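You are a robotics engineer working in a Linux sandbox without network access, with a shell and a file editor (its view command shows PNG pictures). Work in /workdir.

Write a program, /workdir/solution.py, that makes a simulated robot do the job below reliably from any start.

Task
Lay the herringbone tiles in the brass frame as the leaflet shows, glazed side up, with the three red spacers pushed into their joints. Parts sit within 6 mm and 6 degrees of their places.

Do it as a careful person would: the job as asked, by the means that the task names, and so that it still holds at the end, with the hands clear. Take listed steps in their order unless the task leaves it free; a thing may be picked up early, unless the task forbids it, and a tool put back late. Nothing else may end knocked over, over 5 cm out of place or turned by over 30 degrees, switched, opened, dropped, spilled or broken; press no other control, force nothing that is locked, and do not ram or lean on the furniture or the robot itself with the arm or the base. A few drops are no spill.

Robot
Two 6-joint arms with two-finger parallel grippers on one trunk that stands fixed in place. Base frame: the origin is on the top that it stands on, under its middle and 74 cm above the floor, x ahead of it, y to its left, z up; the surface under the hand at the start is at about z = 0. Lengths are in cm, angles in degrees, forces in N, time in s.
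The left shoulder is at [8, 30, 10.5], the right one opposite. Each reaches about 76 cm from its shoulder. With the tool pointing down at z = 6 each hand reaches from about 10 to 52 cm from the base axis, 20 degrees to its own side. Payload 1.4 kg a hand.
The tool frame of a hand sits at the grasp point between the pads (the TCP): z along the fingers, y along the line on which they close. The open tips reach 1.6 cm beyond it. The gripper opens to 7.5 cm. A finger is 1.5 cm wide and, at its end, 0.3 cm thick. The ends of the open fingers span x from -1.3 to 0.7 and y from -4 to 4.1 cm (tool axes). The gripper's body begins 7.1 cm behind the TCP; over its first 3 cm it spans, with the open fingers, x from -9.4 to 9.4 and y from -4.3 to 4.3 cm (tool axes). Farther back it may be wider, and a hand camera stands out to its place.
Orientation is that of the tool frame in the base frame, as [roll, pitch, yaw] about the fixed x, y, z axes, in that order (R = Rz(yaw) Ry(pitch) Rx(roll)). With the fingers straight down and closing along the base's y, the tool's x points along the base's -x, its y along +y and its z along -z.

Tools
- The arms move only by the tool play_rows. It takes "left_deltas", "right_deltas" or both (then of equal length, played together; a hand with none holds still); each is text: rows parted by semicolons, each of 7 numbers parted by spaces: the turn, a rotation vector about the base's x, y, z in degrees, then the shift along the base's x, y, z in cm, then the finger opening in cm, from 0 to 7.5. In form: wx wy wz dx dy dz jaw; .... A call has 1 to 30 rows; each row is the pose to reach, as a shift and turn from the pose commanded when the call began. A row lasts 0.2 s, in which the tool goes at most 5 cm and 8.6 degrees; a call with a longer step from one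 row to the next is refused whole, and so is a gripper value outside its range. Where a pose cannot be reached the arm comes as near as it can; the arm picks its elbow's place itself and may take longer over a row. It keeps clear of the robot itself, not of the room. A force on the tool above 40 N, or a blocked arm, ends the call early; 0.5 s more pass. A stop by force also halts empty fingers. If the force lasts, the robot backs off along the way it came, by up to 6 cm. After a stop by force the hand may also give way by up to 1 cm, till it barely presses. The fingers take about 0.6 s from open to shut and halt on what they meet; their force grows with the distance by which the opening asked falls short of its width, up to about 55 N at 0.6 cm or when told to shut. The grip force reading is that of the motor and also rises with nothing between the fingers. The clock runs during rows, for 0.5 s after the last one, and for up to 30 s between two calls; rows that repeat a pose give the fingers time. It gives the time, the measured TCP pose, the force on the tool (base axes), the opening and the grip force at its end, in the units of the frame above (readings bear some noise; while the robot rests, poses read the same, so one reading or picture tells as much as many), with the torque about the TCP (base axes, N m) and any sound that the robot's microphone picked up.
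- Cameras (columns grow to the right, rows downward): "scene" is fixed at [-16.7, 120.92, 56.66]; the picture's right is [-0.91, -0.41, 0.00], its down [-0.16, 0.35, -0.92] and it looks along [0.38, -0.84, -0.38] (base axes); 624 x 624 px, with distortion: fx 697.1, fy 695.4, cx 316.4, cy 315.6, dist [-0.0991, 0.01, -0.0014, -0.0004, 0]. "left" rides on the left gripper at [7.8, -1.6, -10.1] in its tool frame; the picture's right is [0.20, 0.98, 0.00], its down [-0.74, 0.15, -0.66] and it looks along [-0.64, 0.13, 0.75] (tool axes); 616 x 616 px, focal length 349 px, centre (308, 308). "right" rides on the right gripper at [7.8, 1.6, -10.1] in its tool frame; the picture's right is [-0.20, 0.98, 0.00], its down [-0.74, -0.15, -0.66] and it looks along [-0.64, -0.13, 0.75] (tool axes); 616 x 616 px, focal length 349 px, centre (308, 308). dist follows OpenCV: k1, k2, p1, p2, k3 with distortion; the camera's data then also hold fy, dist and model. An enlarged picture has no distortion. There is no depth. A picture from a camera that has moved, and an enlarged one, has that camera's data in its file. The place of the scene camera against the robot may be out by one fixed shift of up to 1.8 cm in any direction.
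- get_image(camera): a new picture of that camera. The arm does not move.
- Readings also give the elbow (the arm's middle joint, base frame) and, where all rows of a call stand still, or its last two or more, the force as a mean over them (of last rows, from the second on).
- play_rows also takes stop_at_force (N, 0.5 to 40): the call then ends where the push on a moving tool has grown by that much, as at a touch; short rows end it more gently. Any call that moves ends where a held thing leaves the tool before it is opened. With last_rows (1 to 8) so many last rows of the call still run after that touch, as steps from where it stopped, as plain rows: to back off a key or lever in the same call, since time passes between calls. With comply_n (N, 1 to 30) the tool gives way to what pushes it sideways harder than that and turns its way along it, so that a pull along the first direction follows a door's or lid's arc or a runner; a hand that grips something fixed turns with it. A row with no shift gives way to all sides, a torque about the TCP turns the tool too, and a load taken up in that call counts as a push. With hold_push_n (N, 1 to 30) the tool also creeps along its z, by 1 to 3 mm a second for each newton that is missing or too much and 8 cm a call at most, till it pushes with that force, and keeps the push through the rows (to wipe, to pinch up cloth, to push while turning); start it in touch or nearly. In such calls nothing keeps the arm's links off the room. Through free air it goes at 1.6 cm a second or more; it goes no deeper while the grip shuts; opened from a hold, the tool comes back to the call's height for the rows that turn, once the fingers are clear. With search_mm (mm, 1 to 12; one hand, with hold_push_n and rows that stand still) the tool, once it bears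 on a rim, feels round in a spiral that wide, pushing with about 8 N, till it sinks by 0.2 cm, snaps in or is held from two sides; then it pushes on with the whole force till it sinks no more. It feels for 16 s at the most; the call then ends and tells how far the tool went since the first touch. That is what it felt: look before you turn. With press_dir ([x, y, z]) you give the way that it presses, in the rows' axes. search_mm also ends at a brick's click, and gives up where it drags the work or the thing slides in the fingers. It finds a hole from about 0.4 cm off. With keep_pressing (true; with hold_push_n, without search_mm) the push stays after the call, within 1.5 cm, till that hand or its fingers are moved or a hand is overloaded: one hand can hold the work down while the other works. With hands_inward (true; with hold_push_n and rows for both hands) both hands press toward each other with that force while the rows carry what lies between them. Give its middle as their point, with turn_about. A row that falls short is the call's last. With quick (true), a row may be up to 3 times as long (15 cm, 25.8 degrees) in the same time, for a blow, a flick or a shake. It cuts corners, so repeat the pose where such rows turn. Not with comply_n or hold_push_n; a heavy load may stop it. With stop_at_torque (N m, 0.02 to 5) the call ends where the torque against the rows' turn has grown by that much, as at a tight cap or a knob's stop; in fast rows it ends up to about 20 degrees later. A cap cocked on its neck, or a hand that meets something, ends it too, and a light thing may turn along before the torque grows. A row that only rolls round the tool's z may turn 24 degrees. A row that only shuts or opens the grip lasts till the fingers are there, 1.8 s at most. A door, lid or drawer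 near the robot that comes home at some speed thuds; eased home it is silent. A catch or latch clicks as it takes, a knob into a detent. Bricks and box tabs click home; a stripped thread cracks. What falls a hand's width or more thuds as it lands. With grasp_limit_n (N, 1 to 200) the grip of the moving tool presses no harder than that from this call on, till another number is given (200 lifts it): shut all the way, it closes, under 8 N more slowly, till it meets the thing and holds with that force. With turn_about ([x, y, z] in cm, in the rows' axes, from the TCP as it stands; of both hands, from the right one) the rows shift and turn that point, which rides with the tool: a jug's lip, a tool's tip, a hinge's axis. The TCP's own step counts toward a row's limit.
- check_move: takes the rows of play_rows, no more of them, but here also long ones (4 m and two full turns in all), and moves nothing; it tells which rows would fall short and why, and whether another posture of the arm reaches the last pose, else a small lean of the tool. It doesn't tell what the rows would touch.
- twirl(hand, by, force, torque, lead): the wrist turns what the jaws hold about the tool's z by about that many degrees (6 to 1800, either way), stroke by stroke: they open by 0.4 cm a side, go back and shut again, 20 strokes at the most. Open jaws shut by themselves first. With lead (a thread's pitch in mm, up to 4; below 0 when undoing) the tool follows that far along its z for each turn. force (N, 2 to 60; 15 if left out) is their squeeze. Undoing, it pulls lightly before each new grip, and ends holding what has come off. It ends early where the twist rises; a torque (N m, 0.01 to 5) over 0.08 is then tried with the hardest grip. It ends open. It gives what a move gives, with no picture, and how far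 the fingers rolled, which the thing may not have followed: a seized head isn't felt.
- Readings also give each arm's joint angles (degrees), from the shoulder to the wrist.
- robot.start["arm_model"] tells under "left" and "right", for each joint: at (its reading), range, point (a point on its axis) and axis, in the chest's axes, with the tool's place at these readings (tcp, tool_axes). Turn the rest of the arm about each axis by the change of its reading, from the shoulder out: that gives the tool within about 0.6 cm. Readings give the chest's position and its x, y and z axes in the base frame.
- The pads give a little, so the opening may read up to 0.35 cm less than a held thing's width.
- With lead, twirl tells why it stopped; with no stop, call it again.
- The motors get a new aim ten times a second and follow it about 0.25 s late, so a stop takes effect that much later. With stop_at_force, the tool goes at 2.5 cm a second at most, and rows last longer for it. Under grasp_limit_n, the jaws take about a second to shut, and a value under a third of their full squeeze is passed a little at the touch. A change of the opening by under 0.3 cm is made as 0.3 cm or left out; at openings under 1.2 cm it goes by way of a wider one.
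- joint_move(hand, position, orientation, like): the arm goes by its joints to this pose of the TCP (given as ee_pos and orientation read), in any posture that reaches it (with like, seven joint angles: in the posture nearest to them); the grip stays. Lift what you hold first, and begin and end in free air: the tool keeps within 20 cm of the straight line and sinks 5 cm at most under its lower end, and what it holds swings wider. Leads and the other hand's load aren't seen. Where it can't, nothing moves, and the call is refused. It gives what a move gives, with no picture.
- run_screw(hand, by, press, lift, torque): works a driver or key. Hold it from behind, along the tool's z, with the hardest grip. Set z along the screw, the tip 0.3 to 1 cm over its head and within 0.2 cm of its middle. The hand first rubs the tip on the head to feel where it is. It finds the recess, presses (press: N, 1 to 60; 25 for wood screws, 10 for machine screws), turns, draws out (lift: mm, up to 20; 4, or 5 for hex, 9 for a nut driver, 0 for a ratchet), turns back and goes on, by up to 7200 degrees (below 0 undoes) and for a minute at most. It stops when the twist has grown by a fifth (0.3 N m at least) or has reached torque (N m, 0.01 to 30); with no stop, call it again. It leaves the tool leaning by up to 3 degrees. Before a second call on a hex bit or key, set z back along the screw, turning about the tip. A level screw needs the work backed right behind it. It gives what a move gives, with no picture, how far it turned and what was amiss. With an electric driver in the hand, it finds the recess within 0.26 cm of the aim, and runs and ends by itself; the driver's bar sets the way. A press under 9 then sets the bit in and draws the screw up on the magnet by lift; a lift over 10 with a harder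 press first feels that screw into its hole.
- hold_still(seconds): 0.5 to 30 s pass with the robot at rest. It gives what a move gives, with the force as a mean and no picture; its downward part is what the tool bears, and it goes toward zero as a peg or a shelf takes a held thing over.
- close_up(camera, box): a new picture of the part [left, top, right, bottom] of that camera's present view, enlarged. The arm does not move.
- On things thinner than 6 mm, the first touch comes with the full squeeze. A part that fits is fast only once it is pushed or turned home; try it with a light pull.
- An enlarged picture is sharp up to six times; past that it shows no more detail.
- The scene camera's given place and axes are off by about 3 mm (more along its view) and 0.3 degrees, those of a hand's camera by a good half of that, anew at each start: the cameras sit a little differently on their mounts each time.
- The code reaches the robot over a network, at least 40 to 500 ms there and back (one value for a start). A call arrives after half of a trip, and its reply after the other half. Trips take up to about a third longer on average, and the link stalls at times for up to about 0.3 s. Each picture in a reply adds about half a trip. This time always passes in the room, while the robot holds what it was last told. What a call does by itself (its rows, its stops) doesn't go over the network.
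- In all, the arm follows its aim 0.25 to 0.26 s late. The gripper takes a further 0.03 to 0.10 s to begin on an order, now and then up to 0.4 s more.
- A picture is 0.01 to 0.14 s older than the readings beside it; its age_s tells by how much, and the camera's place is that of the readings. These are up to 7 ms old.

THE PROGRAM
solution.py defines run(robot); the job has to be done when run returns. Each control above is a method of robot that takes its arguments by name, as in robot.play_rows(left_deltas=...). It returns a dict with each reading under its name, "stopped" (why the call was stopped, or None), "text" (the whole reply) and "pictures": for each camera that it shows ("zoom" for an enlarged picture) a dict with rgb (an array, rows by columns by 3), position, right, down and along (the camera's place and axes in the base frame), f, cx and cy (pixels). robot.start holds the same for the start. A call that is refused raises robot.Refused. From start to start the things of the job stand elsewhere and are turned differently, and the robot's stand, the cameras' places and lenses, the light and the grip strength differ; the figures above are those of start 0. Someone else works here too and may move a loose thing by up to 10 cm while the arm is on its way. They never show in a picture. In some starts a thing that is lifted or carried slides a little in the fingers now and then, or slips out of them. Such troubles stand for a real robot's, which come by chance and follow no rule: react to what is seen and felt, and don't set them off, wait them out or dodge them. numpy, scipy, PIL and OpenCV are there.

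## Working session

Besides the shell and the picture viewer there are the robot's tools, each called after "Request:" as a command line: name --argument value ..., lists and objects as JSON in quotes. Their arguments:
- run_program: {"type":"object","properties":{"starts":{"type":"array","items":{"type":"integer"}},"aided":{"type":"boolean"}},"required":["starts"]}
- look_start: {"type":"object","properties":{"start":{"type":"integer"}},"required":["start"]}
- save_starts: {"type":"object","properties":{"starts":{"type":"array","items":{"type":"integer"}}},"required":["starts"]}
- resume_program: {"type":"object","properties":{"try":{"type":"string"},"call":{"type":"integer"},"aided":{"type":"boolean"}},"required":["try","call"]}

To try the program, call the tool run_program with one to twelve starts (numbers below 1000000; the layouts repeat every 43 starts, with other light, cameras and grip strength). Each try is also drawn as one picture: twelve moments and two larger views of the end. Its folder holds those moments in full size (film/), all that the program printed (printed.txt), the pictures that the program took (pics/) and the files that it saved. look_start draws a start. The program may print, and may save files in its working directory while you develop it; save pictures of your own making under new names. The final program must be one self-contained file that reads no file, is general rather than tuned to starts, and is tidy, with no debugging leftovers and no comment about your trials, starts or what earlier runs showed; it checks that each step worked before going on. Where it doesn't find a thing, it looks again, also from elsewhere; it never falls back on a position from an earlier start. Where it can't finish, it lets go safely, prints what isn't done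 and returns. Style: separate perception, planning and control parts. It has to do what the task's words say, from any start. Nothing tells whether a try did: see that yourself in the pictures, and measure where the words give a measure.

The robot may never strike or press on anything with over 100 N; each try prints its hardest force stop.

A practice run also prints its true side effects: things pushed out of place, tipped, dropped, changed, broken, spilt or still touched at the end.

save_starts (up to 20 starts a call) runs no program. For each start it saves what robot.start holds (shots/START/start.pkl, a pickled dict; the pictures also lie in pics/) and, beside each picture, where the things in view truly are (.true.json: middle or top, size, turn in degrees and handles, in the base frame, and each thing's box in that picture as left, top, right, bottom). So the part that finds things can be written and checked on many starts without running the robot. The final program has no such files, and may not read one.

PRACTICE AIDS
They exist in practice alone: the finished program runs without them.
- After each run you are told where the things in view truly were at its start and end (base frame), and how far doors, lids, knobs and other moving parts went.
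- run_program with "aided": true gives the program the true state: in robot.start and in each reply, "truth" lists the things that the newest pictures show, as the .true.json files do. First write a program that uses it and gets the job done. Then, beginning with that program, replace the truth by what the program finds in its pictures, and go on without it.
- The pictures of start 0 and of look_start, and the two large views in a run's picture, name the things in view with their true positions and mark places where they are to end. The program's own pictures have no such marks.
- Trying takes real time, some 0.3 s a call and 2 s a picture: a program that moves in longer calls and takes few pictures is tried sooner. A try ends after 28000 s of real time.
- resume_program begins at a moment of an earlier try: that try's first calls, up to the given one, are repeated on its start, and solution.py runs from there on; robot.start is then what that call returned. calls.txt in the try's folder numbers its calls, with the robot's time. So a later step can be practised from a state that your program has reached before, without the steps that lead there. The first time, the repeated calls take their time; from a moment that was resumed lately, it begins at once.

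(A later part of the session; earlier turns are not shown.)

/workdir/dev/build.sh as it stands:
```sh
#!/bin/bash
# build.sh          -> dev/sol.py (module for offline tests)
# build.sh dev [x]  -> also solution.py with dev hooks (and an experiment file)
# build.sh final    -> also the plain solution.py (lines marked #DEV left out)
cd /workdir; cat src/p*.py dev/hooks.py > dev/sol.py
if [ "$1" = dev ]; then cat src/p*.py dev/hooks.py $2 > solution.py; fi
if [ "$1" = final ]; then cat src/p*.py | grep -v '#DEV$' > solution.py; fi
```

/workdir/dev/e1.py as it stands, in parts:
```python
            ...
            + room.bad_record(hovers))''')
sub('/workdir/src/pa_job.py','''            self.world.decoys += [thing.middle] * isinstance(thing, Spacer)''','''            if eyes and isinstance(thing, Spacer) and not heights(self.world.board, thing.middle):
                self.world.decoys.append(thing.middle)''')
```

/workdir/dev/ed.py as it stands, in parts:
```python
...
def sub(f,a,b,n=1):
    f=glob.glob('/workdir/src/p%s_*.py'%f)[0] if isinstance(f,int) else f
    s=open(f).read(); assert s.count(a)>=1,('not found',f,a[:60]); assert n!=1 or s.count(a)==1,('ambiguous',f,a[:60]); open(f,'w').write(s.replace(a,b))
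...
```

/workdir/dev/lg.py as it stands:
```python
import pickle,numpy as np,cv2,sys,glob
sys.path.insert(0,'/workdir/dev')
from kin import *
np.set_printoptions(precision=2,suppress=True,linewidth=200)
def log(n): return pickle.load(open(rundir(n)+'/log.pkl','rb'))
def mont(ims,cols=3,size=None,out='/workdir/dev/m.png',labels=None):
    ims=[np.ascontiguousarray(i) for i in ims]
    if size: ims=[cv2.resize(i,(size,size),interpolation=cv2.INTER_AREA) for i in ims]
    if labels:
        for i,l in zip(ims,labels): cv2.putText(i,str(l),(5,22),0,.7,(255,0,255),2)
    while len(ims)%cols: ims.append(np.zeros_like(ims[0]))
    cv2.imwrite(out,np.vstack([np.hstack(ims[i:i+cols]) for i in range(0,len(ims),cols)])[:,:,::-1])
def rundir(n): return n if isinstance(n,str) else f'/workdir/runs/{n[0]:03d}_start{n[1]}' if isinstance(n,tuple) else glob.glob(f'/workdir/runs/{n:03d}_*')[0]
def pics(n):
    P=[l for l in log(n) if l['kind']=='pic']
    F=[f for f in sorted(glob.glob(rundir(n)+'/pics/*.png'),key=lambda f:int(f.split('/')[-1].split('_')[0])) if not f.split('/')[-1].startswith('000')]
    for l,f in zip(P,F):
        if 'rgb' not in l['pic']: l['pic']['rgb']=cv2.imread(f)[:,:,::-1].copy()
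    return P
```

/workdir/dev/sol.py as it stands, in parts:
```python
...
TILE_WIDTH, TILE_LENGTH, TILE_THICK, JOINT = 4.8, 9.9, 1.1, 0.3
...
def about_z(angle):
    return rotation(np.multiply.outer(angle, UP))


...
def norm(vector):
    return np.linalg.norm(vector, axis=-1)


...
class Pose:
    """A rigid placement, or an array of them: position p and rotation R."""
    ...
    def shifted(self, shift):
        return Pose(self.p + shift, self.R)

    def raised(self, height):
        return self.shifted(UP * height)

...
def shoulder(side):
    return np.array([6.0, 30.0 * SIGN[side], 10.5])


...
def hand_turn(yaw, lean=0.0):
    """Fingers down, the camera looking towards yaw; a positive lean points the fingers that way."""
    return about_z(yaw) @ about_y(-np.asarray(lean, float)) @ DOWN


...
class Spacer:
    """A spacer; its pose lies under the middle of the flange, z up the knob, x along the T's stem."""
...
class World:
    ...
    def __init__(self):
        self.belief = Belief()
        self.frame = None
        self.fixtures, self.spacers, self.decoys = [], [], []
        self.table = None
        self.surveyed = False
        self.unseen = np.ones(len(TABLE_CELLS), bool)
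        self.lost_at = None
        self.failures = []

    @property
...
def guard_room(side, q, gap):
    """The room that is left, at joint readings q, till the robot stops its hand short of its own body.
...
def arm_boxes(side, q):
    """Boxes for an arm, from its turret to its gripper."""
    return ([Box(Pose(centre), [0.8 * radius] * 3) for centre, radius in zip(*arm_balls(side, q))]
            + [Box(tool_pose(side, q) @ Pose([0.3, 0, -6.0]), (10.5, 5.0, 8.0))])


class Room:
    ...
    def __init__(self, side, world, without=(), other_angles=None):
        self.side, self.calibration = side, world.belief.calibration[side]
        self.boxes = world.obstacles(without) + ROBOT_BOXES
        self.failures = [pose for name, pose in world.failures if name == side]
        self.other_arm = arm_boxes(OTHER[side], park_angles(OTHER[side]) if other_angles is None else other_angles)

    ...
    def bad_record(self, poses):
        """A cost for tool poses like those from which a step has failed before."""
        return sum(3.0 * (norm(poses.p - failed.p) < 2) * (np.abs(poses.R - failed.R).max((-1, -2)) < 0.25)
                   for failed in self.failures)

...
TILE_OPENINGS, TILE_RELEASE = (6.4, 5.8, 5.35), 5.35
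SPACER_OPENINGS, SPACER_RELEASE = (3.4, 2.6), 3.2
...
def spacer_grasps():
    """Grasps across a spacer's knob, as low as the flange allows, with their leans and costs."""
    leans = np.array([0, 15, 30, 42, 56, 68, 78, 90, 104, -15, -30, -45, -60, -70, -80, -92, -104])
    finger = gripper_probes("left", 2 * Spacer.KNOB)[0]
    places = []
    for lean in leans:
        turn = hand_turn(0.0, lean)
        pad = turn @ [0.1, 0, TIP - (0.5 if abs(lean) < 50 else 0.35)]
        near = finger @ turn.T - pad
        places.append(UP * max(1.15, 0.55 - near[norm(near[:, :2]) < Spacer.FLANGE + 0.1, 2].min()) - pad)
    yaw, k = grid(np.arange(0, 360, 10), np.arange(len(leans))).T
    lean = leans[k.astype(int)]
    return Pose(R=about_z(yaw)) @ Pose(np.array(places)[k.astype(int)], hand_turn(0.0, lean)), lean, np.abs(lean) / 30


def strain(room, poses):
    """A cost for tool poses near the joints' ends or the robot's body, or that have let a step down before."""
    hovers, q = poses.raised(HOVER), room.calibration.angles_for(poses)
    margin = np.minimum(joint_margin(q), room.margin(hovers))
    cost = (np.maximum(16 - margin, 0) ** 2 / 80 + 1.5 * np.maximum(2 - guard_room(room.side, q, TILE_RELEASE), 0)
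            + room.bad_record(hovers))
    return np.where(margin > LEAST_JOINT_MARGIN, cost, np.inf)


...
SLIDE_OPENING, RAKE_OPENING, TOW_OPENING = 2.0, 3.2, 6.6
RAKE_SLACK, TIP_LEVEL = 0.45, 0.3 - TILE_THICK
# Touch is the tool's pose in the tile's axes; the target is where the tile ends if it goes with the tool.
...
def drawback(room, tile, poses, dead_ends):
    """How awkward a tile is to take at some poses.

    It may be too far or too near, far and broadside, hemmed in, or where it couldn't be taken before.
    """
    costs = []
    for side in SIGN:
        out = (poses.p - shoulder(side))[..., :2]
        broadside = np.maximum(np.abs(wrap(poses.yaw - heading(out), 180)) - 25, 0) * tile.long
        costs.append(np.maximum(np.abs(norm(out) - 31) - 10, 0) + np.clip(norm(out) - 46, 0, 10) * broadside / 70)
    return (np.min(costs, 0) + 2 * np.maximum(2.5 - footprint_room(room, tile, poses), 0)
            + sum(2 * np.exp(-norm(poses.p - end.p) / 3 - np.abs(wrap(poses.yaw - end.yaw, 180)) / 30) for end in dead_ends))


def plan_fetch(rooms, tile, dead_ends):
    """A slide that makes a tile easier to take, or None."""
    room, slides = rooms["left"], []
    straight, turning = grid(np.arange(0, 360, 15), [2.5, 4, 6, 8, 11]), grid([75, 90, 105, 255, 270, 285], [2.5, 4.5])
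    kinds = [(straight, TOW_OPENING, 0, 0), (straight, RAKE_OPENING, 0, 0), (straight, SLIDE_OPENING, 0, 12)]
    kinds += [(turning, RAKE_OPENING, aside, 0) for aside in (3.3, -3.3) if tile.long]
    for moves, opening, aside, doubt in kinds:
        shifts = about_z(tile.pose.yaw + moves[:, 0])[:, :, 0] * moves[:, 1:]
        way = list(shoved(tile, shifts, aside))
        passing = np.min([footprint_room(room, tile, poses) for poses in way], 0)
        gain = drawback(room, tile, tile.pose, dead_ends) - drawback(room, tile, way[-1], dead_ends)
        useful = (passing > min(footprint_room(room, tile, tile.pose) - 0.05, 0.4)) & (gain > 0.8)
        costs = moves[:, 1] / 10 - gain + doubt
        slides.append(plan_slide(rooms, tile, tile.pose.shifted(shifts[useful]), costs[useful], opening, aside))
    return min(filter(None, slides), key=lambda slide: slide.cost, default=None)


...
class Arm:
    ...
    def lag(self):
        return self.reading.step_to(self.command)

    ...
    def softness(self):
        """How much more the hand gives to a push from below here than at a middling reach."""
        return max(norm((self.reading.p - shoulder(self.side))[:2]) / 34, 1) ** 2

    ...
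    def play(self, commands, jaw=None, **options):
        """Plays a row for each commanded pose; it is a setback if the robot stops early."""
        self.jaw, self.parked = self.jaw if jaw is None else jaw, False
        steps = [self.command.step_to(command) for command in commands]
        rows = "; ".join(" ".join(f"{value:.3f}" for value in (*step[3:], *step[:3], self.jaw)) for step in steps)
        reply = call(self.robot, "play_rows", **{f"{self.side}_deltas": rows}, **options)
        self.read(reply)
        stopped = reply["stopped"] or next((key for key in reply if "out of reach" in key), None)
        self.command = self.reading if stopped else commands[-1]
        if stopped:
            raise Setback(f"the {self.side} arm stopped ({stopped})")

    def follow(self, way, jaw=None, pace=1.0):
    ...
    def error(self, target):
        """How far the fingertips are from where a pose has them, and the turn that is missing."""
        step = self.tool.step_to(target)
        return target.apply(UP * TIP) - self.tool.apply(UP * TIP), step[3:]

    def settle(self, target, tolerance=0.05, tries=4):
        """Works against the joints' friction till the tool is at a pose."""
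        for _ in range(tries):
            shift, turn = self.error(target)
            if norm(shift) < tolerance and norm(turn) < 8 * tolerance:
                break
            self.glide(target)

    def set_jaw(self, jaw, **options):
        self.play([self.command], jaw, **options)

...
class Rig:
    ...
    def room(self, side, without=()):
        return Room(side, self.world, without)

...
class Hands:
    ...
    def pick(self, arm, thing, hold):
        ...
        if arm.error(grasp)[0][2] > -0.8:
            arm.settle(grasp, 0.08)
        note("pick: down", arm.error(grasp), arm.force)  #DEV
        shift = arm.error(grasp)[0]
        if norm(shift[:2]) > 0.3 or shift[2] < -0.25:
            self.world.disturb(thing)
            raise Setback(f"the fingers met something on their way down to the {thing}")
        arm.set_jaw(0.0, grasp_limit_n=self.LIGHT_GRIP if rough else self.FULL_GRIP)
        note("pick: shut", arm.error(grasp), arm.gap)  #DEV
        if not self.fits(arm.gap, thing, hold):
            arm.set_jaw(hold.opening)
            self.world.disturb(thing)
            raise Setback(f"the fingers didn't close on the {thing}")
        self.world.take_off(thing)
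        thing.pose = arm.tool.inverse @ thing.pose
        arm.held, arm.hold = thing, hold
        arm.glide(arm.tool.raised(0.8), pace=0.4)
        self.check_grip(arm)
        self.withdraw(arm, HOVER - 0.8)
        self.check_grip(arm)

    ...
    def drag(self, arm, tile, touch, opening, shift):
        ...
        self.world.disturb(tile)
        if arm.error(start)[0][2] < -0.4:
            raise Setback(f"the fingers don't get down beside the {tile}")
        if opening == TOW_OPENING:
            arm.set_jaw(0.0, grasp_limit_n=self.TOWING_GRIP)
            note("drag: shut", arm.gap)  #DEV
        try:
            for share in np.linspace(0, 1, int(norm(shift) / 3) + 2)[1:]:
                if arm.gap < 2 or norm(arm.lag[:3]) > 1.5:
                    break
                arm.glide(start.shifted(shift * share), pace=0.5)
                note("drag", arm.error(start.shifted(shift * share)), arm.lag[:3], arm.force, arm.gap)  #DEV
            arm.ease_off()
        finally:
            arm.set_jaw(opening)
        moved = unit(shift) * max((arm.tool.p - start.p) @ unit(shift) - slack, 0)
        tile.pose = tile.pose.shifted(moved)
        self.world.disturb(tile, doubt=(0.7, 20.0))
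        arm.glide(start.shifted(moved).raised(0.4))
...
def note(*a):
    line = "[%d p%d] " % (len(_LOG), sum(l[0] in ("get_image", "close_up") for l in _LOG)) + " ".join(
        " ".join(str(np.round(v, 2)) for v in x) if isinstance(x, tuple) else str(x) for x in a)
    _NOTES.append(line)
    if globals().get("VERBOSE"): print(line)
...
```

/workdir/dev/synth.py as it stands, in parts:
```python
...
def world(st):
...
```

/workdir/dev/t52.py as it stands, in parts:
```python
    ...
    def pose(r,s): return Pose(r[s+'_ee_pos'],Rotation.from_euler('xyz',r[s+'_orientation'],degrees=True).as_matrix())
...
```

```bash
cd /workdir/dev; cat > e2.py <<'EOF'
from ed import *
J='/workdir/src/pa_job.py'
sub(7,'RAKE_SLACK, TIP_LEVEL = 0.45, 0.3 - TILE_THICK','RAKE_SLACK, TIP_LEVEL = 0.45, 0.35 - TILE_THICK')
sub(7,'''        costs.append(np.maximum(np.abs(norm(out) - 31) - 10, 0) + np.clip(norm(out) - 46, 0, 10) * broadside / 70)''',
'''        costs.append(np.maximum(np.abs(norm(out) - 31) - 10, 0) + 2 * np.maximum(norm(out) - 56, 0)
                     + np.clip(norm(out) - 46, 0, 10) * broadside / 70)''')
sub(7,'(straight, SLIDE_OPENING, 0, 12)','(straight, SLIDE_OPENING, 0, 8)')
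sub(7,'''    return Pose(R=about_z(yaw)) @ Pose(np.array(places)[k.astype(int)], hand_turn(0.0, lean)), lean, np.abs(lean) / 30''',
'''    grasps = Pose(R=about_z(yaw)) @ Pose(np.array(places)[k.astype(int)], hand_turn(0.0, lean))
    return grasps, lean, np.abs(lean) / 30 + (lean < -50)''')
sub(7,'''    cost = (np.maximum(16 - margin, 0) ** 2 / 80 + 1.5 * np.maximum(2 - guard_room(room.side, q, TILE_RELEASE), 0)
            + room.bad_record(hovers))''','''    cost = (np.maximum(16 - margin, 0) ** 2 / 80 + room.bad_record(hovers)
            + room.wariness * np.maximum(2 - guard_room(room.side, q, TILE_RELEASE), 0))''')
sub(6,'''        self.other_arm = arm_boxes(''','''        self.wariness = 1.5 + 2 * world.guard_stops
        self.other_arm = arm_boxes(''')
sub(5,'        self.failures = []\n','        self.failures, self.guard_stops = [], 0\n')
sub(8,'''        if stopped:
            raise''','''        if stopped:
            self.world.guard_stops += "robot's body" in f"{stopped} {reply.get(stopped)}"
            raise''')
sub(8,'''        """How much more the hand gives to a push from below here than at a middling reach."""
        return max(norm((self.reading.p - shoulder(self.side))[:2]) / 34, 1) ** 2''','''        """How the hand gives to a push from below here, in relation to a middling reach."""
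        reach = norm((self.reading.p - shoulder(self.side))[:2]) / 34
        return max(reach, np.clip(reach + 0.25, 0.7, 1)) ** 2''')
sub(9,'''        note("pick: shut", arm.error(grasp), arm.gap)  #DEV
''','''        note("pick: shut", arm.error(grasp), arm.gap)  #DEV
        if not (tile or rough) and arm.gap > 2 * Spacer.FLANGE - 0.45:
            # The fingers have caught the flange, so they try a little farther up the knob.
            arm.set_jaw(SPACER_OPENINGS[0])
            arm.settle(grasp.shifted(0.5 * np.maximum(thing.pose.R[:, 2], [-1, -1, 0])), 0.08)
            arm.set_jaw(0.0)
            note("pick: again", arm.error(grasp), arm.gap)  #DEV
''')
sub(9,'''                if arm.gap < 2 or norm(arm.lag[:3]) > 1.5:
                    break
''','''                if arm.gap < 2 or norm(arm.lag[:3]) > 2.5:
                    break
                if norm(arm.lag[:3]) > 1.1 and arm.force[2] > 2:
                    # Fingertips that rub on the table hold the soft arm back.
                    start = start.raised(0.3)
''')
EOF
python e2.py; ./build.sh; (OMP_NUM_THREADS=1 python synth.py 0 22 > s1.txt 2>&1 &  OMP_NUM_THREADS=1 python synth.py 22 43 > s2.txt 2>&1; wait); cat s1.txt s2.txt | cut -c1-260
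```

```text
0 l0 l16 l8 l8 l0 r-22 l0 r0 l40l0 r8 S0:l0 S29:l0 2s
1 l0 r40l0 l0 l0 l0 l0 l0 r-22 l0 S0:l0 S29:l0>30,l0 3s
2 l0 l16 l0 l8 l0 l8 l0 l0 K(r49,l,d11,l26,c0.1)l0 l24 5s
3 r0 r0 r24 r0 r0 r8 r8 r24 l24 r0 S0:r0 S29:l30>30,r0 S108:r68>30,r15 8s
4 l0 l16 l0 l0 l0 l16 l0 l16 l0 l24 S0:l-30 S29:l0 S29:l15 2s
5 l8 r16 l16 l8 l8 r-22 l0 r0 l0 S0:l-15 1s
6 l24 r0 r8 r24 r0 r24 r0 l8 r0 S0:r0 S30:r30>30,r0 S29:l42>30,r0 6s
7 F(r69,s,d11,l50,c0.3)r24 r0 l0r0 r0 r16 r0 r8 r0 r8 r8 S0:r0 5s
8 l16 r8 l0r8 l16 l24 r8 r8 r0 l0 r0 S0:l30>30,l15 S29:l15 S29:l15 4s
9 l0 l8 l8 l24 l24 r0l0 l8 l0 r16 S0:l15 S29:l0 2s
10 l32l0 l-10 l0 l16 NONE(long teal tile [36. 32.] y175) l8 l0 l-10 l0 r0l0 S46:l0 S29:l-15 11s
11 l0 r0l8 l16 l8 l-22 l0 l8 l0 l8 r16 S0:l0 S29:l0 2s
12 l16 r8 T(r59,s,d8,l43,c0.5)l24r16 r8 r16 r8 l8 r0 l0 r0 S0:l15 S108:l78>30,r0 S30:l15 7s
13 r8 r8 r24 r0 r0 r24 r0 r0 r32r0 r16 S0:l42>30,r0 S108:l-70>30,r0 S29:l30>30,r0 10s
14 l8 r16 l24 l8 l0 r-22 F(r10,l,d11,l0,c0.4)l0 r0 l0 r0 S0:l0 S8:l0 S108:l78>30,r0 9s
15 l0 r0 l8 r0 l0 r8 l-10 r0 l8 r0 S46:l0 6s
16 r8 r0 l0r0 r8 r0 r0 K(r57,l,d5,l40,c0.1)~l32r0 r0 r0 S0:r-30 4s
17 r8 r0 l0r0 r0 r0 r0 r16 r8 l24 r0 S0:r-30 S29:l68>30,r0 S29:r0 4s
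18 l24 r8 r8 r8 r8 r0 K(r58,l,d2,l43,c0.2)K(r56,l,d4,l37,c0.3)~l24 r16 l8 r24 7s
19 l24 r16 l16 l8 l8 r24 l0 r0 l0 r0 S0:l0 2s
20 l16 r8 l0r8 r8 l24 r-10l8 l8 r0 l0 r-22 S59:r-15>30,l-30 S108:l22R>109,l78>30,r0 S30:l15 11s
21 l24 r8 l24r0 r8 l40r0 r0 r16 r0 l8 r0 S0:l-30 S108:l-70>30,r0 S29:r0 5s
22 T(r63,s,d11,l40,c0.5)l32r0 r8 l0r0 r0 r0 r0 r0 r0 r24 r8 S0:l0>30,r-30 S8:l15>30,r-15 11s
23 l16 r8 l24r8 r8 r0 r8 l8 r16 l0 r0 S0:l15 2s
24 r16 r0 r-22 r0 r0 r0 r-10 r0 l24 r-10 S108:r22R>109,r78>30,r15 S0:r0 6s
25 r24 r0 l0r-10 r-22r8 r0 r0 r24 r8 l-10r0 r0 S0:l-15 S29:l42>30,r0 S108:l68>30,r0 7s
26 l24 r16 l16 l8 l8 r-22 l0 r0 l0 r0 S0:l-30 2s
27 r0 r24 l16r0 r0 r16 r0 r8 r0 l24 r0 S0:r0 S29:r0 2s
28 F(r60,s,d8,l36,c0.1)l24 r8 l0r-10 r8 l16 K(r14,l,d11,l15,c0.8)r8 K(r58,l,d6,l40,c0.3)K(r53,l,d4,l37,c0.1)~K(r51,l,d6,l37,c0.1)K(r48,l,d8,l26,c0.2)l-10l8 r-10 l0 r0 S0:l-15 S29:r0 20s
29 l32l8 r16 l16 r24 l16 l24 F(r11,l,d11,l0,c0.4)l0 r0 l8 r0 S0:l15 S29:l30>30,r15 S0:l0 8s
30 l16 r8 l0r8 r16 l24 r8 l8 r8 l0 r0 S0:l15 S29:r0 3s
31 l40l16 r8 l8r-10 r8 l24 r8 l8 r0 l0 r8 S108:l90>30,r0 3s
32 r8 r0 r0 r0 r0 r0 r0 r0 l24 r8 S108:l30R>109,r78>30,r-15 S30:l42>30,r0 11s
33 l16 r8 l0r-10 r8 r0 r8 l8 r8 l0 r0 S29:l15 S30:l15 3s
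34 l16 r8 r8 l24 r8 r0 r8 l0 r0 S0:l-15 S108:l78>30,r0 4s
35 l16 r8 l0r8 r8 r0 l24 l8 r8 l0 r0 S0:l15 S30:l-30 S55:r0 3s
36 l0 l24 T(r60,s,d11,l40,c0.9)l24 l0 l-22 l0 l8 l32l0 S108:l90>30,l15 S29:l0 S108:l43R>109,l78>30,l15 9s
37 l8 r16 l16 l24 l8 r24 l0 r-22 l16 r0 S0:l15 S108:l22R>109,l78>30,r0 5s
38 r8 r0 r0 r0 r16 r0 r0 r-10 l24 r0 S0:l0>30,r0 3s
39 l40l0 l24 l0 l8 l0 l0 l16 r-22 l8 l0 S0:l30>30,l15 S29:l42>30,l15 4s
40 l8 r16 l16 r0l8 l8 r24 l0 r0 l8 r0 S0:l0 S29:l0 2s
41 l8 l8 l0 l0 l0 l8 l0 l0 l24 S108:l90>30,l15 S29:l30>30,l0 3s
42 T(r62,s,d6,l40,c0.2)r32r0 r0 T(r63,s,d11,l40,c0.7)l24r0 r0 r0 r0 r-10 r0 r16 r8 S0:r0 S30:l0>30,r0 11s
```

```bash
cd /workdir/dev; ./build.sh dev
```

```text
(no output)
```

Request:
run_program --starts '[15,14,42,28,16,18]' --aided true

```text
start 15: the program ran to its end; ended at 3153 s after 2179 calls; force stops 0; side effects: none; picture: runs/024_start15/film.png
truly, at the start (base frame, cm): long teal tile middle [1.0, 11.8, 0.6], turned -18.0 degrees; long teal tile middle [19.8, 32.6, 0.6], turned -46.0 degrees; long teal tile middle [-4.5, 21.5, 0.6], turned -172.0 degrees; square teal tile middle [18.4, 20.9, 0.6], turned -145.0 degrees; square teal tile middle [15.7, 43.8, 0.6], turned -179.0 degrees; long white tile middle [-0.6, -16.2, 0.6], turned -107.0 degrees; long white tile middle [13.7, -17.6, 0.6], turned -9.0 degrees; long white tile middle [24.0, -42.3, 0.6], turned -150.0 degrees; square white tile middle [27.1, -30.9, 0.6], turned 36.0 degrees; square white tile middle [30.9, -16.5, 0.6], turned 52.0 degrees; red tile spacer middle [40.4, 31.6, 1.4], turned -5.0 degrees; red tile spacer middle [13.2, 4.1, 2.7], turned 176.0 degrees; red tile spacer middle [24.3, 1.0, 2.7], turned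 -45.0 degrees; thinset carton middle [52.0, 46.0, 7.0], turned -82.0 degrees; leaflet middle [49.1, 0.3, 13.3], turned -94.0 degrees
truly, at the end (base frame, cm): long teal tile middle [1.0, 11.8, 0.6], turned -18.0 degrees; long teal tile middle [19.8, 32.6, 0.6], turned -46.0 degrees; long teal tile middle [-4.5, 21.5, 0.6], turned -172.0 degrees; square teal tile middle [27.5, 7.8, 1.8], turned 2.0 degrees; long white tile middle [-0.6, -16.2, 0.6], turned -107.0 degrees; long white tile middle [38.1, 47.3, 0.6], turned -90.0 degrees; square white tile middle [27.9, -2.7, 2.6], turned 90.0 degrees; red tile spacer middle [40.4, 31.6, 1.4], turned -5.0 degrees; red tile spacer middle [35.7, 39.4, 1.4], turned -92.0 degrees; red tile spacer middle [28.0, 45.4, 1.4], turned 57.0 degrees; thinset carton middle [52.0, 46.0, 7.0], turned -82.0 degrees
Not done: the white tile at row 0.5, column 2.5; the white tile at row 1.0, column 1.5; the teal tile at row 1.5, column 3.0; the white tile at row 2.0, column 0.5; the teal tile at row 2.5, column 2.0; the white tile at row 3.0, column 3.5; the teal tile at row 3.5, column 1.0; the white tile at row 3.5, column 2.5; the spacer at row 1, column 1; the spacer at row 2, column 2; the spacer at row 3, column 3. Last trouble: not found: square white tile.
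calls 2179 pictures 520 cpu 250 setbacks 15 nudges 18

start 14: the program ran to its end; ended at 1229 s after 956 calls; force stops 0; side effects: none; picture: runs/024_start14/film.png
truly, at the start (base frame, cm): long teal tile middle [8.2, 10.9, 0.6], turned -93.0 degrees; long teal tile middle [39.2, 46.5, 0.6], turned -6.0 degrees; long teal tile middle [15.2, 34.1, 0.6], turned 100.0 degrees; square teal tile middle [59.8, 25.8, 0.6], turned -120.0 degrees; square teal tile middle [36.5, 26.1, 0.6], turned 86.0 degrees; long white tile middle [25.6, -10.9, 0.6], turned 173.0 degrees; long white tile middle [24.9, -28.3, 0.6], turned 15.0 degrees; long white tile middle [34.4, -39.7, 0.6], turned -142.0 degrees; square white tile middle [45.1, -22.4, 0.6], turned -134.0 degrees; square white tile middle [46.3, -30.7, 0.6], turned 175.0 degrees; red tile spacer middle [41.2, 34.9, 1.4], turned -149.0 degrees; red tile spacer middle [48.1, 19.1, 1.4], turned 13.0 degrees; red tile spacer middle [39.1, 39.9, 1.2], turned 135.0 degrees; leaflet middle [63.1, -8.4, 13.3], turned -84.0 degrees; thinset carton middle [67.0, 51.0, 7.0], turned -82.0 degrees
truly, at the end (base frame, cm): long teal tile middle [32.4, 5.0, 1.8], turned -90.0 degrees; long teal tile middle [37.7, -0.3, 1.8], turned -91.0 degrees; long teal tile middle [27.4, 10.1, 1.8], turned 91.0 degrees; square teal tile middle [42.5, -2.6, 1.8], turned 180.0 degrees; square teal tile middle [42.6, 12.5, 1.8], turned 91.0 degrees; long white tile middle [34.9, 12.6, 1.8], turned -179.0 degrees; long white tile middle [30.0, -2.7, 1.8], turned -1.0 degrees; long white tile middle [40.3, 7.5, 1.8], turned -179.0 degrees; square white tile middle [42.7, 2.4, 1.8], turned -180.0 degrees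; square white tile middle [27.3, 2.4, 1.8], turned 180.0 degrees; red tile spacer middle [35.2, 4.8, 3.0], turned -89.0 degrees; red tile spacer middle [40.1, 10.0, 3.0], turned 1.0 degrees; red tile spacer middle [29.9, -0.2, 3.0], turned -1.0 degrees
Done: the ten tiles are laid and the three spacers are in their joints.
calls 956 pictures 266 cpu 147 setbacks 1 nudges 9

start 42: the program ran to its end; ended at 1341 s after 1094 calls; force stops 0; side effects: none; picture: runs/024_start42/film.png
truly, at the start (base frame, cm): long teal tile middle [17.0, -23.6, 0.6], turned 83.0 degrees; long teal tile middle [35.2, 6.7, 0.6], turned 87.0 degrees; long teal tile middle [9.5, -9.3, 0.6], turned 169.0 degrees; square teal tile middle [63.8, -7.1, 0.6], turned -128.0 degrees; square teal tile middle [62.0, 2.2, 0.6], turned -175.0 degrees; long white tile middle [33.8, -43.6, 0.6], turned 129.0 degrees; long white tile middle [4.9, -46.3, 0.6], turned -30.0 degrees; long white tile middle [27.9, -55.8, 0.6], turned 79.0 degrees; square white tile middle [45.3, -41.1, 0.6], turned -123.0 degrees; square white tile middle [17.9, -71.9, 0.6], turned -105.0 degrees; red tile spacer middle [41.1, -24.7, 2.7], turned -119.0 degrees; red tile spacer middle [29.0, 2.0, 1.4], turned 176.0 degrees; red tile spacer middle [38.9, 11.3, 1.2], turned -94.0 degrees; leaflet middle [65.3, -38.1, 13.3], turned -91.0 degrees; thinset carton middle [67.0, 21.0, 7.0], turned -82.0 degrees; toe kick clip middle [14.6, 59.9, 1.2], turned -84.0 degrees
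truly, at the end (base frame, cm): long teal tile middle [32.4, -25.1, 1.8], turned 90.0 degrees; long teal tile middle [27.4, -19.9, 1.8], turned 90.0 degrees; long teal tile middle [37.5, -30.2, 1.8], turned 90.0 degrees; square teal tile middle [42.5, -32.6, 1.8], turned 180.0 degrees; square teal tile middle [42.6, -17.5, 1.8], turned -89.0 degrees; long white tile middle [40.1, -22.6, 1.8], turned 179.0 degrees; long white tile middle [30.0, -32.7, 1.8], turned -1.0 degrees; long white tile middle [34.9, -17.5, 1.8], turned 179.0 degrees; square white tile middle [42.7, -27.6, 1.8], turned -89.0 degrees; square white tile middle [27.2, -27.6, 1.8], turned -90.0 degrees; red tile spacer middle [40.0, -20.1, 3.0], turned -1.0 degrees; red tile spacer middle [29.8, -30.2, 3.0], turned -2.0 degrees; red tile spacer middle [35.0, -25.1, 3.0], turned -92.0 degrees; toe kick clip middle [14.6, 59.9, 1.2], turned -84.0 degrees; toe kick clip middle [5.1, 60.0, 1.2], turned -90.0 degrees
Done: the ten tiles are laid and the three spacers are in their joints.
calls 1094 pictures 304 cpu 194 setbacks 4 nudges 2

start 28: the program ran to its end; ended at 1821 s after 1297 calls; force stops 0; side effects: none; picture: runs/024_start28/film.png
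truly, at the start (base frame, cm): long teal tile middle [47.3, 37.3, 0.6], turned 81.0 degrees; long teal tile middle [61.9, 14.6, 0.6], turned -119.0 degrees; long teal tile middle [43.6, 21.2, 0.6], turned 80.0 degrees; square teal tile middle [25.1, 47.3, 0.6], turned 102.0 degrees; square teal tile middle [65.4, 25.1, 0.6], turned 151.0 degrees; long white tile middle [15.9, -22.5, 0.6], turned 96.0 degrees; long white tile middle [52.4, -46.0, 0.6], turned -117.0 degrees; long white tile middle [12.4, -42.1, 0.6], turned 49.0 degrees; square white tile middle [40.9, -35.2, 0.6], turned 13.0 degrees; square white tile middle [15.8, 0.7, 0.6], turned -20.0 degrees; red tile spacer middle [49.0, 10.3, 1.4], turned -44.0 degrees; red tile spacer middle [27.0, 9.9, 1.2], turned 52.0 degrees; red tile spacer middle [45.0, 24.3, 2.3], turned -67.0 degrees; leaflet middle [62.4, -15.4, 13.3], turned -83.0 degrees; thinset carton middle [67.0, 41.0, 7.0], turned -82.0 degrees
truly, at the end (base frame, cm): long teal tile middle [37.6, -10.1, 1.8], turned -90.0 degrees; long teal tile middle [27.3, 0.2, 1.8], turned -90.0 degrees; long teal tile middle [32.6, -4.9, 1.8], turned -88.0 degrees; square teal tile middle [42.8, 2.7, 1.8], turned 0.0 degrees; square teal tile middle [42.5, -12.6, 1.8], turned 0.0 degrees; long white tile middle [40.2, -2.5, 1.8], turned 0.0 degrees; long white tile middle [35.0, 2.7, 1.8], turned 1.0 degrees; long white tile middle [30.0, -12.6, 1.8], turned 179.0 degrees; square white tile middle [27.5, -7.5, 1.8], turned 91.0 degrees; square white tile middle [42.7, -7.5, 1.8], turned 1.0 degrees; red tile spacer middle [30.2, -10.1, 3.0], turned -3.0 degrees; red tile spacer middle [35.1, -5.0, 3.0], turned -88.0 degrees; red tile spacer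 middle [40.3, 0.2, 3.0], turned 0.0 degrees
Done: the ten tiles are laid and the three spacers are in their joints.
calls 1297 pictures 323 cpu 168 setbacks 4 nudges 2

start 16: the program ran to its end; ended at 1324 s after 980 calls; force stops 0; side effects: none; picture: runs/024_start16/film.png
truly, at the start (base frame, cm): long teal tile middle [14.5, -6.9, 0.6], turned -122.0 degrees; long teal tile middle [60.8, 12.6, 0.6], turned 67.0 degrees; square teal tile middle [34.8, 6.7, 0.6], turned -32.0 degrees; square teal tile middle [35.4, 22.1, 0.6], turned -91.0 degrees; long white tile middle [36.3, -34.6, 0.6], turned 168.0 degrees; long white tile middle [20.1, -39.8, 0.6], turned 161.0 degrees; long white tile middle [14.9, -52.2, 0.6], turned -127.0 degrees; square white tile middle [43.9, -43.7, 0.6], turned 174.0 degrees; square white tile middle [30.6, -48.8, 0.6], turned 9.0 degrees; red tile spacer middle [34.2, 5.3, 2.5], turned -133.0 degrees; red tile spacer middle [40.6, -15.3, 2.7], turned -113.0 degrees; red tile spacer middle [42.7, 9.9, 1.4], turned -25.0 degrees; leaflet middle [62.0, -31.5, 13.3], turned -93.0 degrees; thinset carton middle [67.0, 31.0, 7.0], turned -82.0 degrees
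truly, at the end (base frame, cm): long teal tile middle [37.5, -20.2, 1.8], turned -89.0 degrees; long teal tile middle [32.4, -15.0, 1.8], turned 90.0 degrees; long teal tile middle [27.3, -9.9, 1.8], turned 91.0 degrees; square teal tile middle [42.7, -22.5, 1.8], turned -90.0 degrees; square teal tile middle [42.8, -7.2, 1.8], turned 0.0 degrees; long white tile middle [40.1, -12.4, 1.8], turned -178.0 degrees; long white tile middle [30.0, -22.8, 1.8], turned 180.0 degrees; long white tile middle [35.0, -7.3, 1.8], turned 1.0 degrees; square white tile middle [27.2, -17.6, 1.8], turned 179.0 degrees; square white tile middle [42.7, -17.4, 1.8], turned 180.0 degrees; red tile spacer middle [34.9, -15.1, 3.0], turned -91.0 degrees; red tile spacer middle [40.3, -9.8, 3.0], turned 5.0 degrees; red tile spacer middle [29.7, -20.2, 3.0], turned 0.0 degrees
Done: the ten tiles are laid and the three spacers are in their joints.
calls 980 pictures 276 cpu 151 setbacks 2 nudges 7

start 18: the program ran to its end; ended at 1081 s after 827 calls; force stops 0; side effects: none; picture: runs/024_start18/film.png
truly, at the start (base frame, cm): long teal tile middle [26.8, 5.3, 0.6], turned 99.0 degrees; long teal tile middle [62.2, 15.0, 0.6], turned 44.0 degrees; long teal tile middle [19.3, 29.2, 0.6], turned 50.0 degrees; square teal tile middle [34.9, 24.0, 0.6], turned -109.0 degrees; square teal tile middle [15.4, 11.1, 0.6], turned -76.0 degrees; long white tile middle [31.3, -33.9, 0.6], turned 88.0 degrees; long white tile middle [14.3, -46.7, 0.6], turned -15.0 degrees; long white tile middle [41.2, -60.9, 0.6], turned 156.0 degrees; square white tile middle [55.6, -45.0, 0.6], turned 45.0 degrees; square white tile middle [46.5, -41.2, 0.6], turned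 -142.0 degrees; red tile spacer middle [36.7, -19.0, 2.7], turned -24.0 degrees; red tile spacer middle [40.8, -10.6, 2.7], turned 86.0 degrees; leaflet middle [62.3, -15.4, 13.3], turned -86.0 degrees; thinset carton middle [67.0, 31.0, 7.0], turned -82.0 degrees
truly, at the end (base frame, cm): long teal tile middle [37.6, -20.1, 1.8], turned 91.0 degrees; long teal tile middle [27.4, -9.9, 1.8], turned -90.0 degrees; long teal tile middle [32.4, -15.0, 1.8], turned -90.0 degrees; square teal tile middle [42.7, -22.6, 1.8], turned 90.0 degrees; square teal tile middle [42.8, -7.3, 1.8], turned -180.0 degrees; long white tile middle [40.1, -12.4, 1.8], turned 0.0 degrees; long white tile middle [35.1, -7.4, 1.8], turned 1.0 degrees; long white tile middle [30.0, -22.6, 1.8], turned 180.0 degrees; square white tile middle [27.3, -17.5, 1.8], turned 90.0 degrees; square white tile middle [42.7, -17.5, 1.8], turned -90.0 degrees; red tile spacer middle [34.9, -14.9, 3.0], turned -91.0 degrees; red tile spacer middle [40.2, -9.8, 3.0], turned 1.0 degrees; red tile spacer middle [29.9, -20.1, 3.0], turned -1.0 degrees; toe kick clip middle [14.6, 69.9, 1.2], turned -84.0 degrees; toe kick clip middle [5.1, 70.0, 1.2], turned -90.0 degrees
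Done: the ten tiles are laid and the three spacers are in their joints.
calls 827 pictures 217 cpu 122 setbacks 1 nudges 4
```

```bash
cd /workdir/dev; python score.py 24; grep "FETCH\|slid \|drag\|SETBACK\|plan \|PLACED\|STAGED\|NUDGE\|PUT" ../runs/024_start15/notes.txt | cut -c1-190 | head -70
```

```text
024_start14 t=1229 calls 956 pics 266 nudges 9 staged 1 fetch 4 search 1 pecks 3
    OK   tiles 10 (max 0.25 cm 1.0 deg) spacers 3 (max 0.28 cm 1.0 deg tilt 0 z [3. 3. 3.])
      [273 p65] the right arm stopped (stopped in row 3 (right hand): the held thing left the tool; the commanded pose is now the measured one)
024_start15 t=3153 calls 2179 pics 520 nudges 18 staged 4 fetch 0 search 221 pecks 0
    FAIL tiles 2 (max 29.86 cm 81.0 deg) spacers 0 (max 44.69 cm 5.0 deg tilt 47 z [1.4 1.4 1.4])
      [298 p88] the long white tile doesn't go down into its place
      [363 p104] the long white tile doesn't go down into its place
      [420 p119] the long white tile doesn't go down into its place
      [477 p133] the long white tile doesn't go down into its place
      [537 p149] the long white tile doesn't go down into its place
      [735 p195] the long white tile doesn't go down into its place
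      [793 p211] the long white tile doesn't go down into its place
      [1015 p266] the square white tile doesn't show where it was
      [1132 p289] the square white tile doesn't show under the fingers
      [1139 p291] the square white tile doesn't show under the fingers
      ... 15 in all
024_start16 t=1324 calls 980 pics 276 nudges 7 staged 3 fetch 1 search 0 pecks 3
    OK   tiles 10 (max 0.21 cm 2.0 deg) spacers 3 (max 0.22 cm 5.0 deg tilt 0 z [3. 3. 3.])
      [190 p53] the fingers met something on their way down to the square teal tile
      [912 p254] the fingers met something on their way down to the spacer
024_start18 t=1081 calls 827 pics 217 nudges 4 staged 5 fetch 1 search 0 pecks 3
    OK   tiles 10 (max 0.16 cm 1.0 deg) spacers 3 (max 0.14 cm 1.0 deg tilt 0 z [3. 3. 3.])
      [757 p191] the spacer doesn't show between the fingers
024_start28 t=1821 calls 1297 pics 323 nudges 2 staged 3 fetch 10 search 79 pecks 6
    OK   tiles 10 (max 0.18 cm 2.0 deg) spacers 3 (max 0.30 cm 3.0 deg tilt 0 z [3. 3. 3.])
      [52 p21] the left arm stopped (stopped in row 11 (left hand): the held thing left the tool; the commanded pose is now the measured one)
      [171 p49] the square teal tile doesn't show where it was
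      [362 p91] the long white tile doesn't show where it was
      [656 p159] the left arm is held up on its way
024_start42 t=1341 calls 1094 pics 304 nudges 2 staged 4 fetch 2 search 0 pecks 7
    OK   tiles 10 (max 0.18 cm 1.0 deg) spacers 3 (max 0.22 cm 2.0 deg tilt 0 z [3. 3. 3.])
      [542 p130] the spacer couldn't be approached
      [582 p146] the spacer couldn't be approached
      [622 p162] the spacer couldn't be approached
      [657 p176] the spacer couldn't be approached
[57 p26] plan spacer [23.36  1.35  2.12] 1 left 0 3.4 0.04 False [26.   46.    0.85] 4.5
[74 p30] STAGED spacer [26.15 46.02  0.69] 0.82
[79 p32] plan spacer [12.12  4.22  2.08] 1 left 0 3.4 0.03 False [34.   40.    0.85] 4.4
[99 p36] STAGED spacer [33.84 40.14  0.68] 0.03
[103 p37] plan square teal tile [13.68 44.18  1.11] 0 left 0.0 6.4 0.05 True [26.56  8.03  3.03] 0.0
[136 p44] PLACED square teal tile [-0.12  0.09 -0.09  9.71 -1.8   1.65]
[136 p44] NUDGE square teal tile [-0.12  0.09 -0.09  9.71 -1.8   1.65] [ 0.12 -0.08  0.09 -9.75  1.58 -1.65] 0.0
[176 p59] slid [ 0.03 -0.2   0.07] of [ 0.12 -0.08  0.  ] turn -1.3105424236030103
[179 p60] plan square white tile [ 30.33 -16.17   1.09] 0 right 0.0 6.4 0.04 True [26.77 -2.2   2.41] 0.0
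[208 p66] PLACED square white tile [ 0.08 -0.03  0.01  0.   -0.12 -0.03]
[213 p67] plan square teal tile [17.07 21.17  1.09] 0 left 8.0 6.4 0.21 True [26.88 -7.31  3.24] 0.2
[246 p74] PLACED square teal tile [-0.01 -0.04  0.    0.01 -0.12 -0.4 ]
[251 p75] plan long white tile [ 23.97 -42.04   1.1 ] 0 right 0.0 6.4 0.03 True [24.09  2.78  3.25] 0.0
[298 p88] SETBACK the long white tile doesn't go down into its place
[309 p91] PUT AWAY long white tile [ 30.18 -20.07   1.1 ] 0.0019907568467379573
[313 p92] plan long white tile [ 30.2  -20.07   1.1 ] 0 right 16.0 6.4 0.65 True [24.09  2.8   3.09] 0.7
[363 p104] SETBACK the long white tile doesn't go down into its place
[375 p107] PUT AWAY long white tile [ 38.16 -27.97   1.1 ] 0.010692948702598992
[379 p108] plan long white tile [ 38.15 -28.01   1.1 ] 0 right 0.0 6.4 0.01 True [24.1   2.8   3.24] 1.6
[420 p119] SETBACK the long white tile doesn't go down into its place
[433 p122] PUT AWAY long white tile [ 37.93 -27.92   1.1 ] 0.00279305011821788
[437 p123] plan long white tile [ 37.93 -27.92   1.1 ] 0 right 0.0 6.4 2.55 True [24.08  2.8   2.41] 2.6
[477 p133] SETBACK the long white tile doesn't go down into its place
[488 p136] PUT AWAY long white tile [ 30.03 -20.07   1.1 ] 0.011315954962020869
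[493 p137] plan long white tile [ 30.03 -20.1    1.1 ] 0 right -22.0 6.4 1.85 True [24.09  2.8   3.05] 1.9
[537 p149] SETBACK the long white tile doesn't go down into its place
[549 p152] PUT AWAY long white tile [ 30.01 -19.94   1.1 ] 0.00033177318728383676
[553 p153] plan long white tile [ 13.11 -17.6    1.1 ] 0 right 8.0 6.4 2.71 True [24.09  2.8   3.29] 2.7
[605 p163] PLACED long white tile [ -0.03   0.37   1.11 -20.76   1.77   0.31]
[605 p163] NUDGE long white tile [ -0.03   0.37   1.11 -20.76   1.77   0.31] [ 0.03 -0.4  -1.11 20.79 -1.32 -0.51] 0.0
[627 p169] slid [-0.02 -0.33 -0.28] of [ 0.03 -0.4   0.  ] turn -0.546712576932606
[627 p169] NUDGE long white tile [ -0.05   0.04   0.82 -19.81   0.34  -0.5 ] [ 0.05 -0.06 -0.82 19.81  0.11  0.49] 0.0
[639 p172] slid [-0.    0.02 -0.01] of [ 0.05 -0.06  0.  ] turn 0.4341607461238368
[639 p172] NUDGE long white tile [ -0.05   0.06   0.81 -20.86  -0.28  -0.17] [ 0.05 -0.08 -0.81 20.85  0.77  0.22] 0.25
[652 p175] slid [ 0.03  0.03 -0.  ] of [ 0.05 -0.08  0.  ] turn -0.4498774911847079
[652 p175] NUDGE long white tile [ -0.02   0.09   0.81 -20.89   0.08  -0.56] [ 0.02 -0.1  -0.81 20.88  0.42  0.65] 0.25
[664 p178] slid [-0.01 -0.13 -0.01] of [ 0.02 -0.1   0.  ] turn -0.20390999717261593
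[664 p178] NUDGE long white tile [ -0.03  -0.04   0.79 -17.86   0.7   -0.67] [ 0.03  0.02 -0.79 17.87 -0.31  0.54] 0.6
[681 p182] slid [-0.03  0.02  0.01] of [0.03 0.02 0.  ] turn 0.16807367773748183
[685 p183] plan long white tile [24.05  2.82  3.15] 20 left 0.0 6.4 2.22 True [24.08  2.81  2.41] 2.2
[735 p195] SETBACK the long white tile doesn't go down into its place
[746 p198] PUT AWAY long white tile [47.9  30.19  1.1 ] 0.00495636603749075
[750 p199] plan long white tile [47.87 30.16  1.1 ] 0 left 16.0 6.4 0.65 True [24.07  2.81  3.09] 0.7
[793 p211] SETBACK the long white tile doesn't go down into its place
[806 p214] PUT AWAY long white tile [36.05 47.97  1.1 ] 0.007075614161250818
[810 p215] plan long white tile [36.03 48.    1.1 ] 0 left 0.0 6.4 1.36 True [24.08  2.81  3.25] 1.4
[857 p224] PLACED long white tile [  0.17   0.37   0.74 -17.15   0.21   0.3 ]
[857 p224] NUDGE long white tile [  0.17   0.37   0.74 -17.15   0.21   0.3 ] [-0.16 -0.39 -0.74 17.15  0.19 -0.26] 0.6
[878 p230] slid [-0.03 -0.01  0.  ] of [-0.16 -0.39  0.  ] turn -0.1610793371450825
[878 p230] NUDGE long white tile [  0.14   0.36   0.75 -16.59   0.27   0.15] [-0.13 -0.38 -0.75 16.59  0.11 -0.19] 0.6
[905 p239] slid [-0.14 -0.38 -0.07] of [-0.13 -0.38  0.  ] turn 0.12784987487864896
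[905 p239] NUDGE long white tile [ -0.01  -0.02   0.67 -17.07  -0.11   0.23] [ 0.    0.01 -0.67 17.06  0.51 -0.14] 0.8666666666666667
[917 p242] slid [ 0.05 -0.05 -0.04] of [0.   0.01 0.  ] turn -0.2736524695333742
[917 p242] NUDGE long white tile [  0.04  -0.07   0.63 -16.92  -0.    -0.03] [-0.04  0.05 -0.63 16.91  0.4   0.08] 0.8666666666666667
[934 p247] slid [-0.02 -0.09  0.03] of [-0.04  0.05  0.  ] turn 0.11233762304860306
[934 p247] NUDGE long white tile [  0.01  -0.16   0.66 -16.54  -0.15   0.06] [-0.02  0.13 -0.66 16.53  0.49 -0.32] 0.9
[956 p254] slid [0.01 0.02 0.07] of [-0.02  0.13  0.  ] turn -0.035559636782778625
[960 p255] plan long white tile [24.13  2.71  3.05] 16 left -10.0 6.4 3.16 True [24.07  2.94  3.29] 3.2
[997 p262] PLACED long white tile [ -0.24   0.08   0.66 -15.43  -0.48   2.81]
[997 p262] NUDGE square white tile [ 0.18  0.37  0.02 -0.04 -0.08 -0.01] [-0.17 -0.4  -0.02  0.04  0.09 -0.01] 0.077137347255479
[1015 p266] SETBACK the square white tile doesn't show where it was
[1048 p274] plan long white tile [23.86  2.9   2.98] 15 left 0.0 6.4 1.66 False [36.   48.    1.15] 7.8
[1067 p276] STAGED long white tile [36.08 47.98  1.1 ] 0.0
[1072 p277] plan square white tile [ 26.91 -30.58   1.1 ] 0 right 0.0 6.4 0.03 True [26.74 -2.21  3.24] 0.0
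[1118 p286] PLACED square white tile [ 0.14 -0.02  1.07  0.16 14.69  0.11]
[1118 p286] NUDGE square white tile [ 0.14 -0.02  1.07  0.16 14.69  0.11] [ -0.15  -0.01  -1.07   0.17 -14.69  -0.16] 0.4666666666666667
[1132 p289] SETBACK the square white tile doesn't show under the fingers
[1133 p289] NUDGE square white tile [ 0.14 -0.01  1.02  0.38 14.51  0.17] [ -0.14  -0.01  -1.02  -0.06 -14.52  -0.22] 0.4666666666666667
[1139 p291] SETBACK the square white tile doesn't show under the fingers
[1140 p291] NUDGE square white tile [ 0.15 -0.01  1.02  0.15 14.7   0.12] [ -0.15  -0.01  -1.02   0.18 -14.7   -0.17] 0.7166666666666667
```

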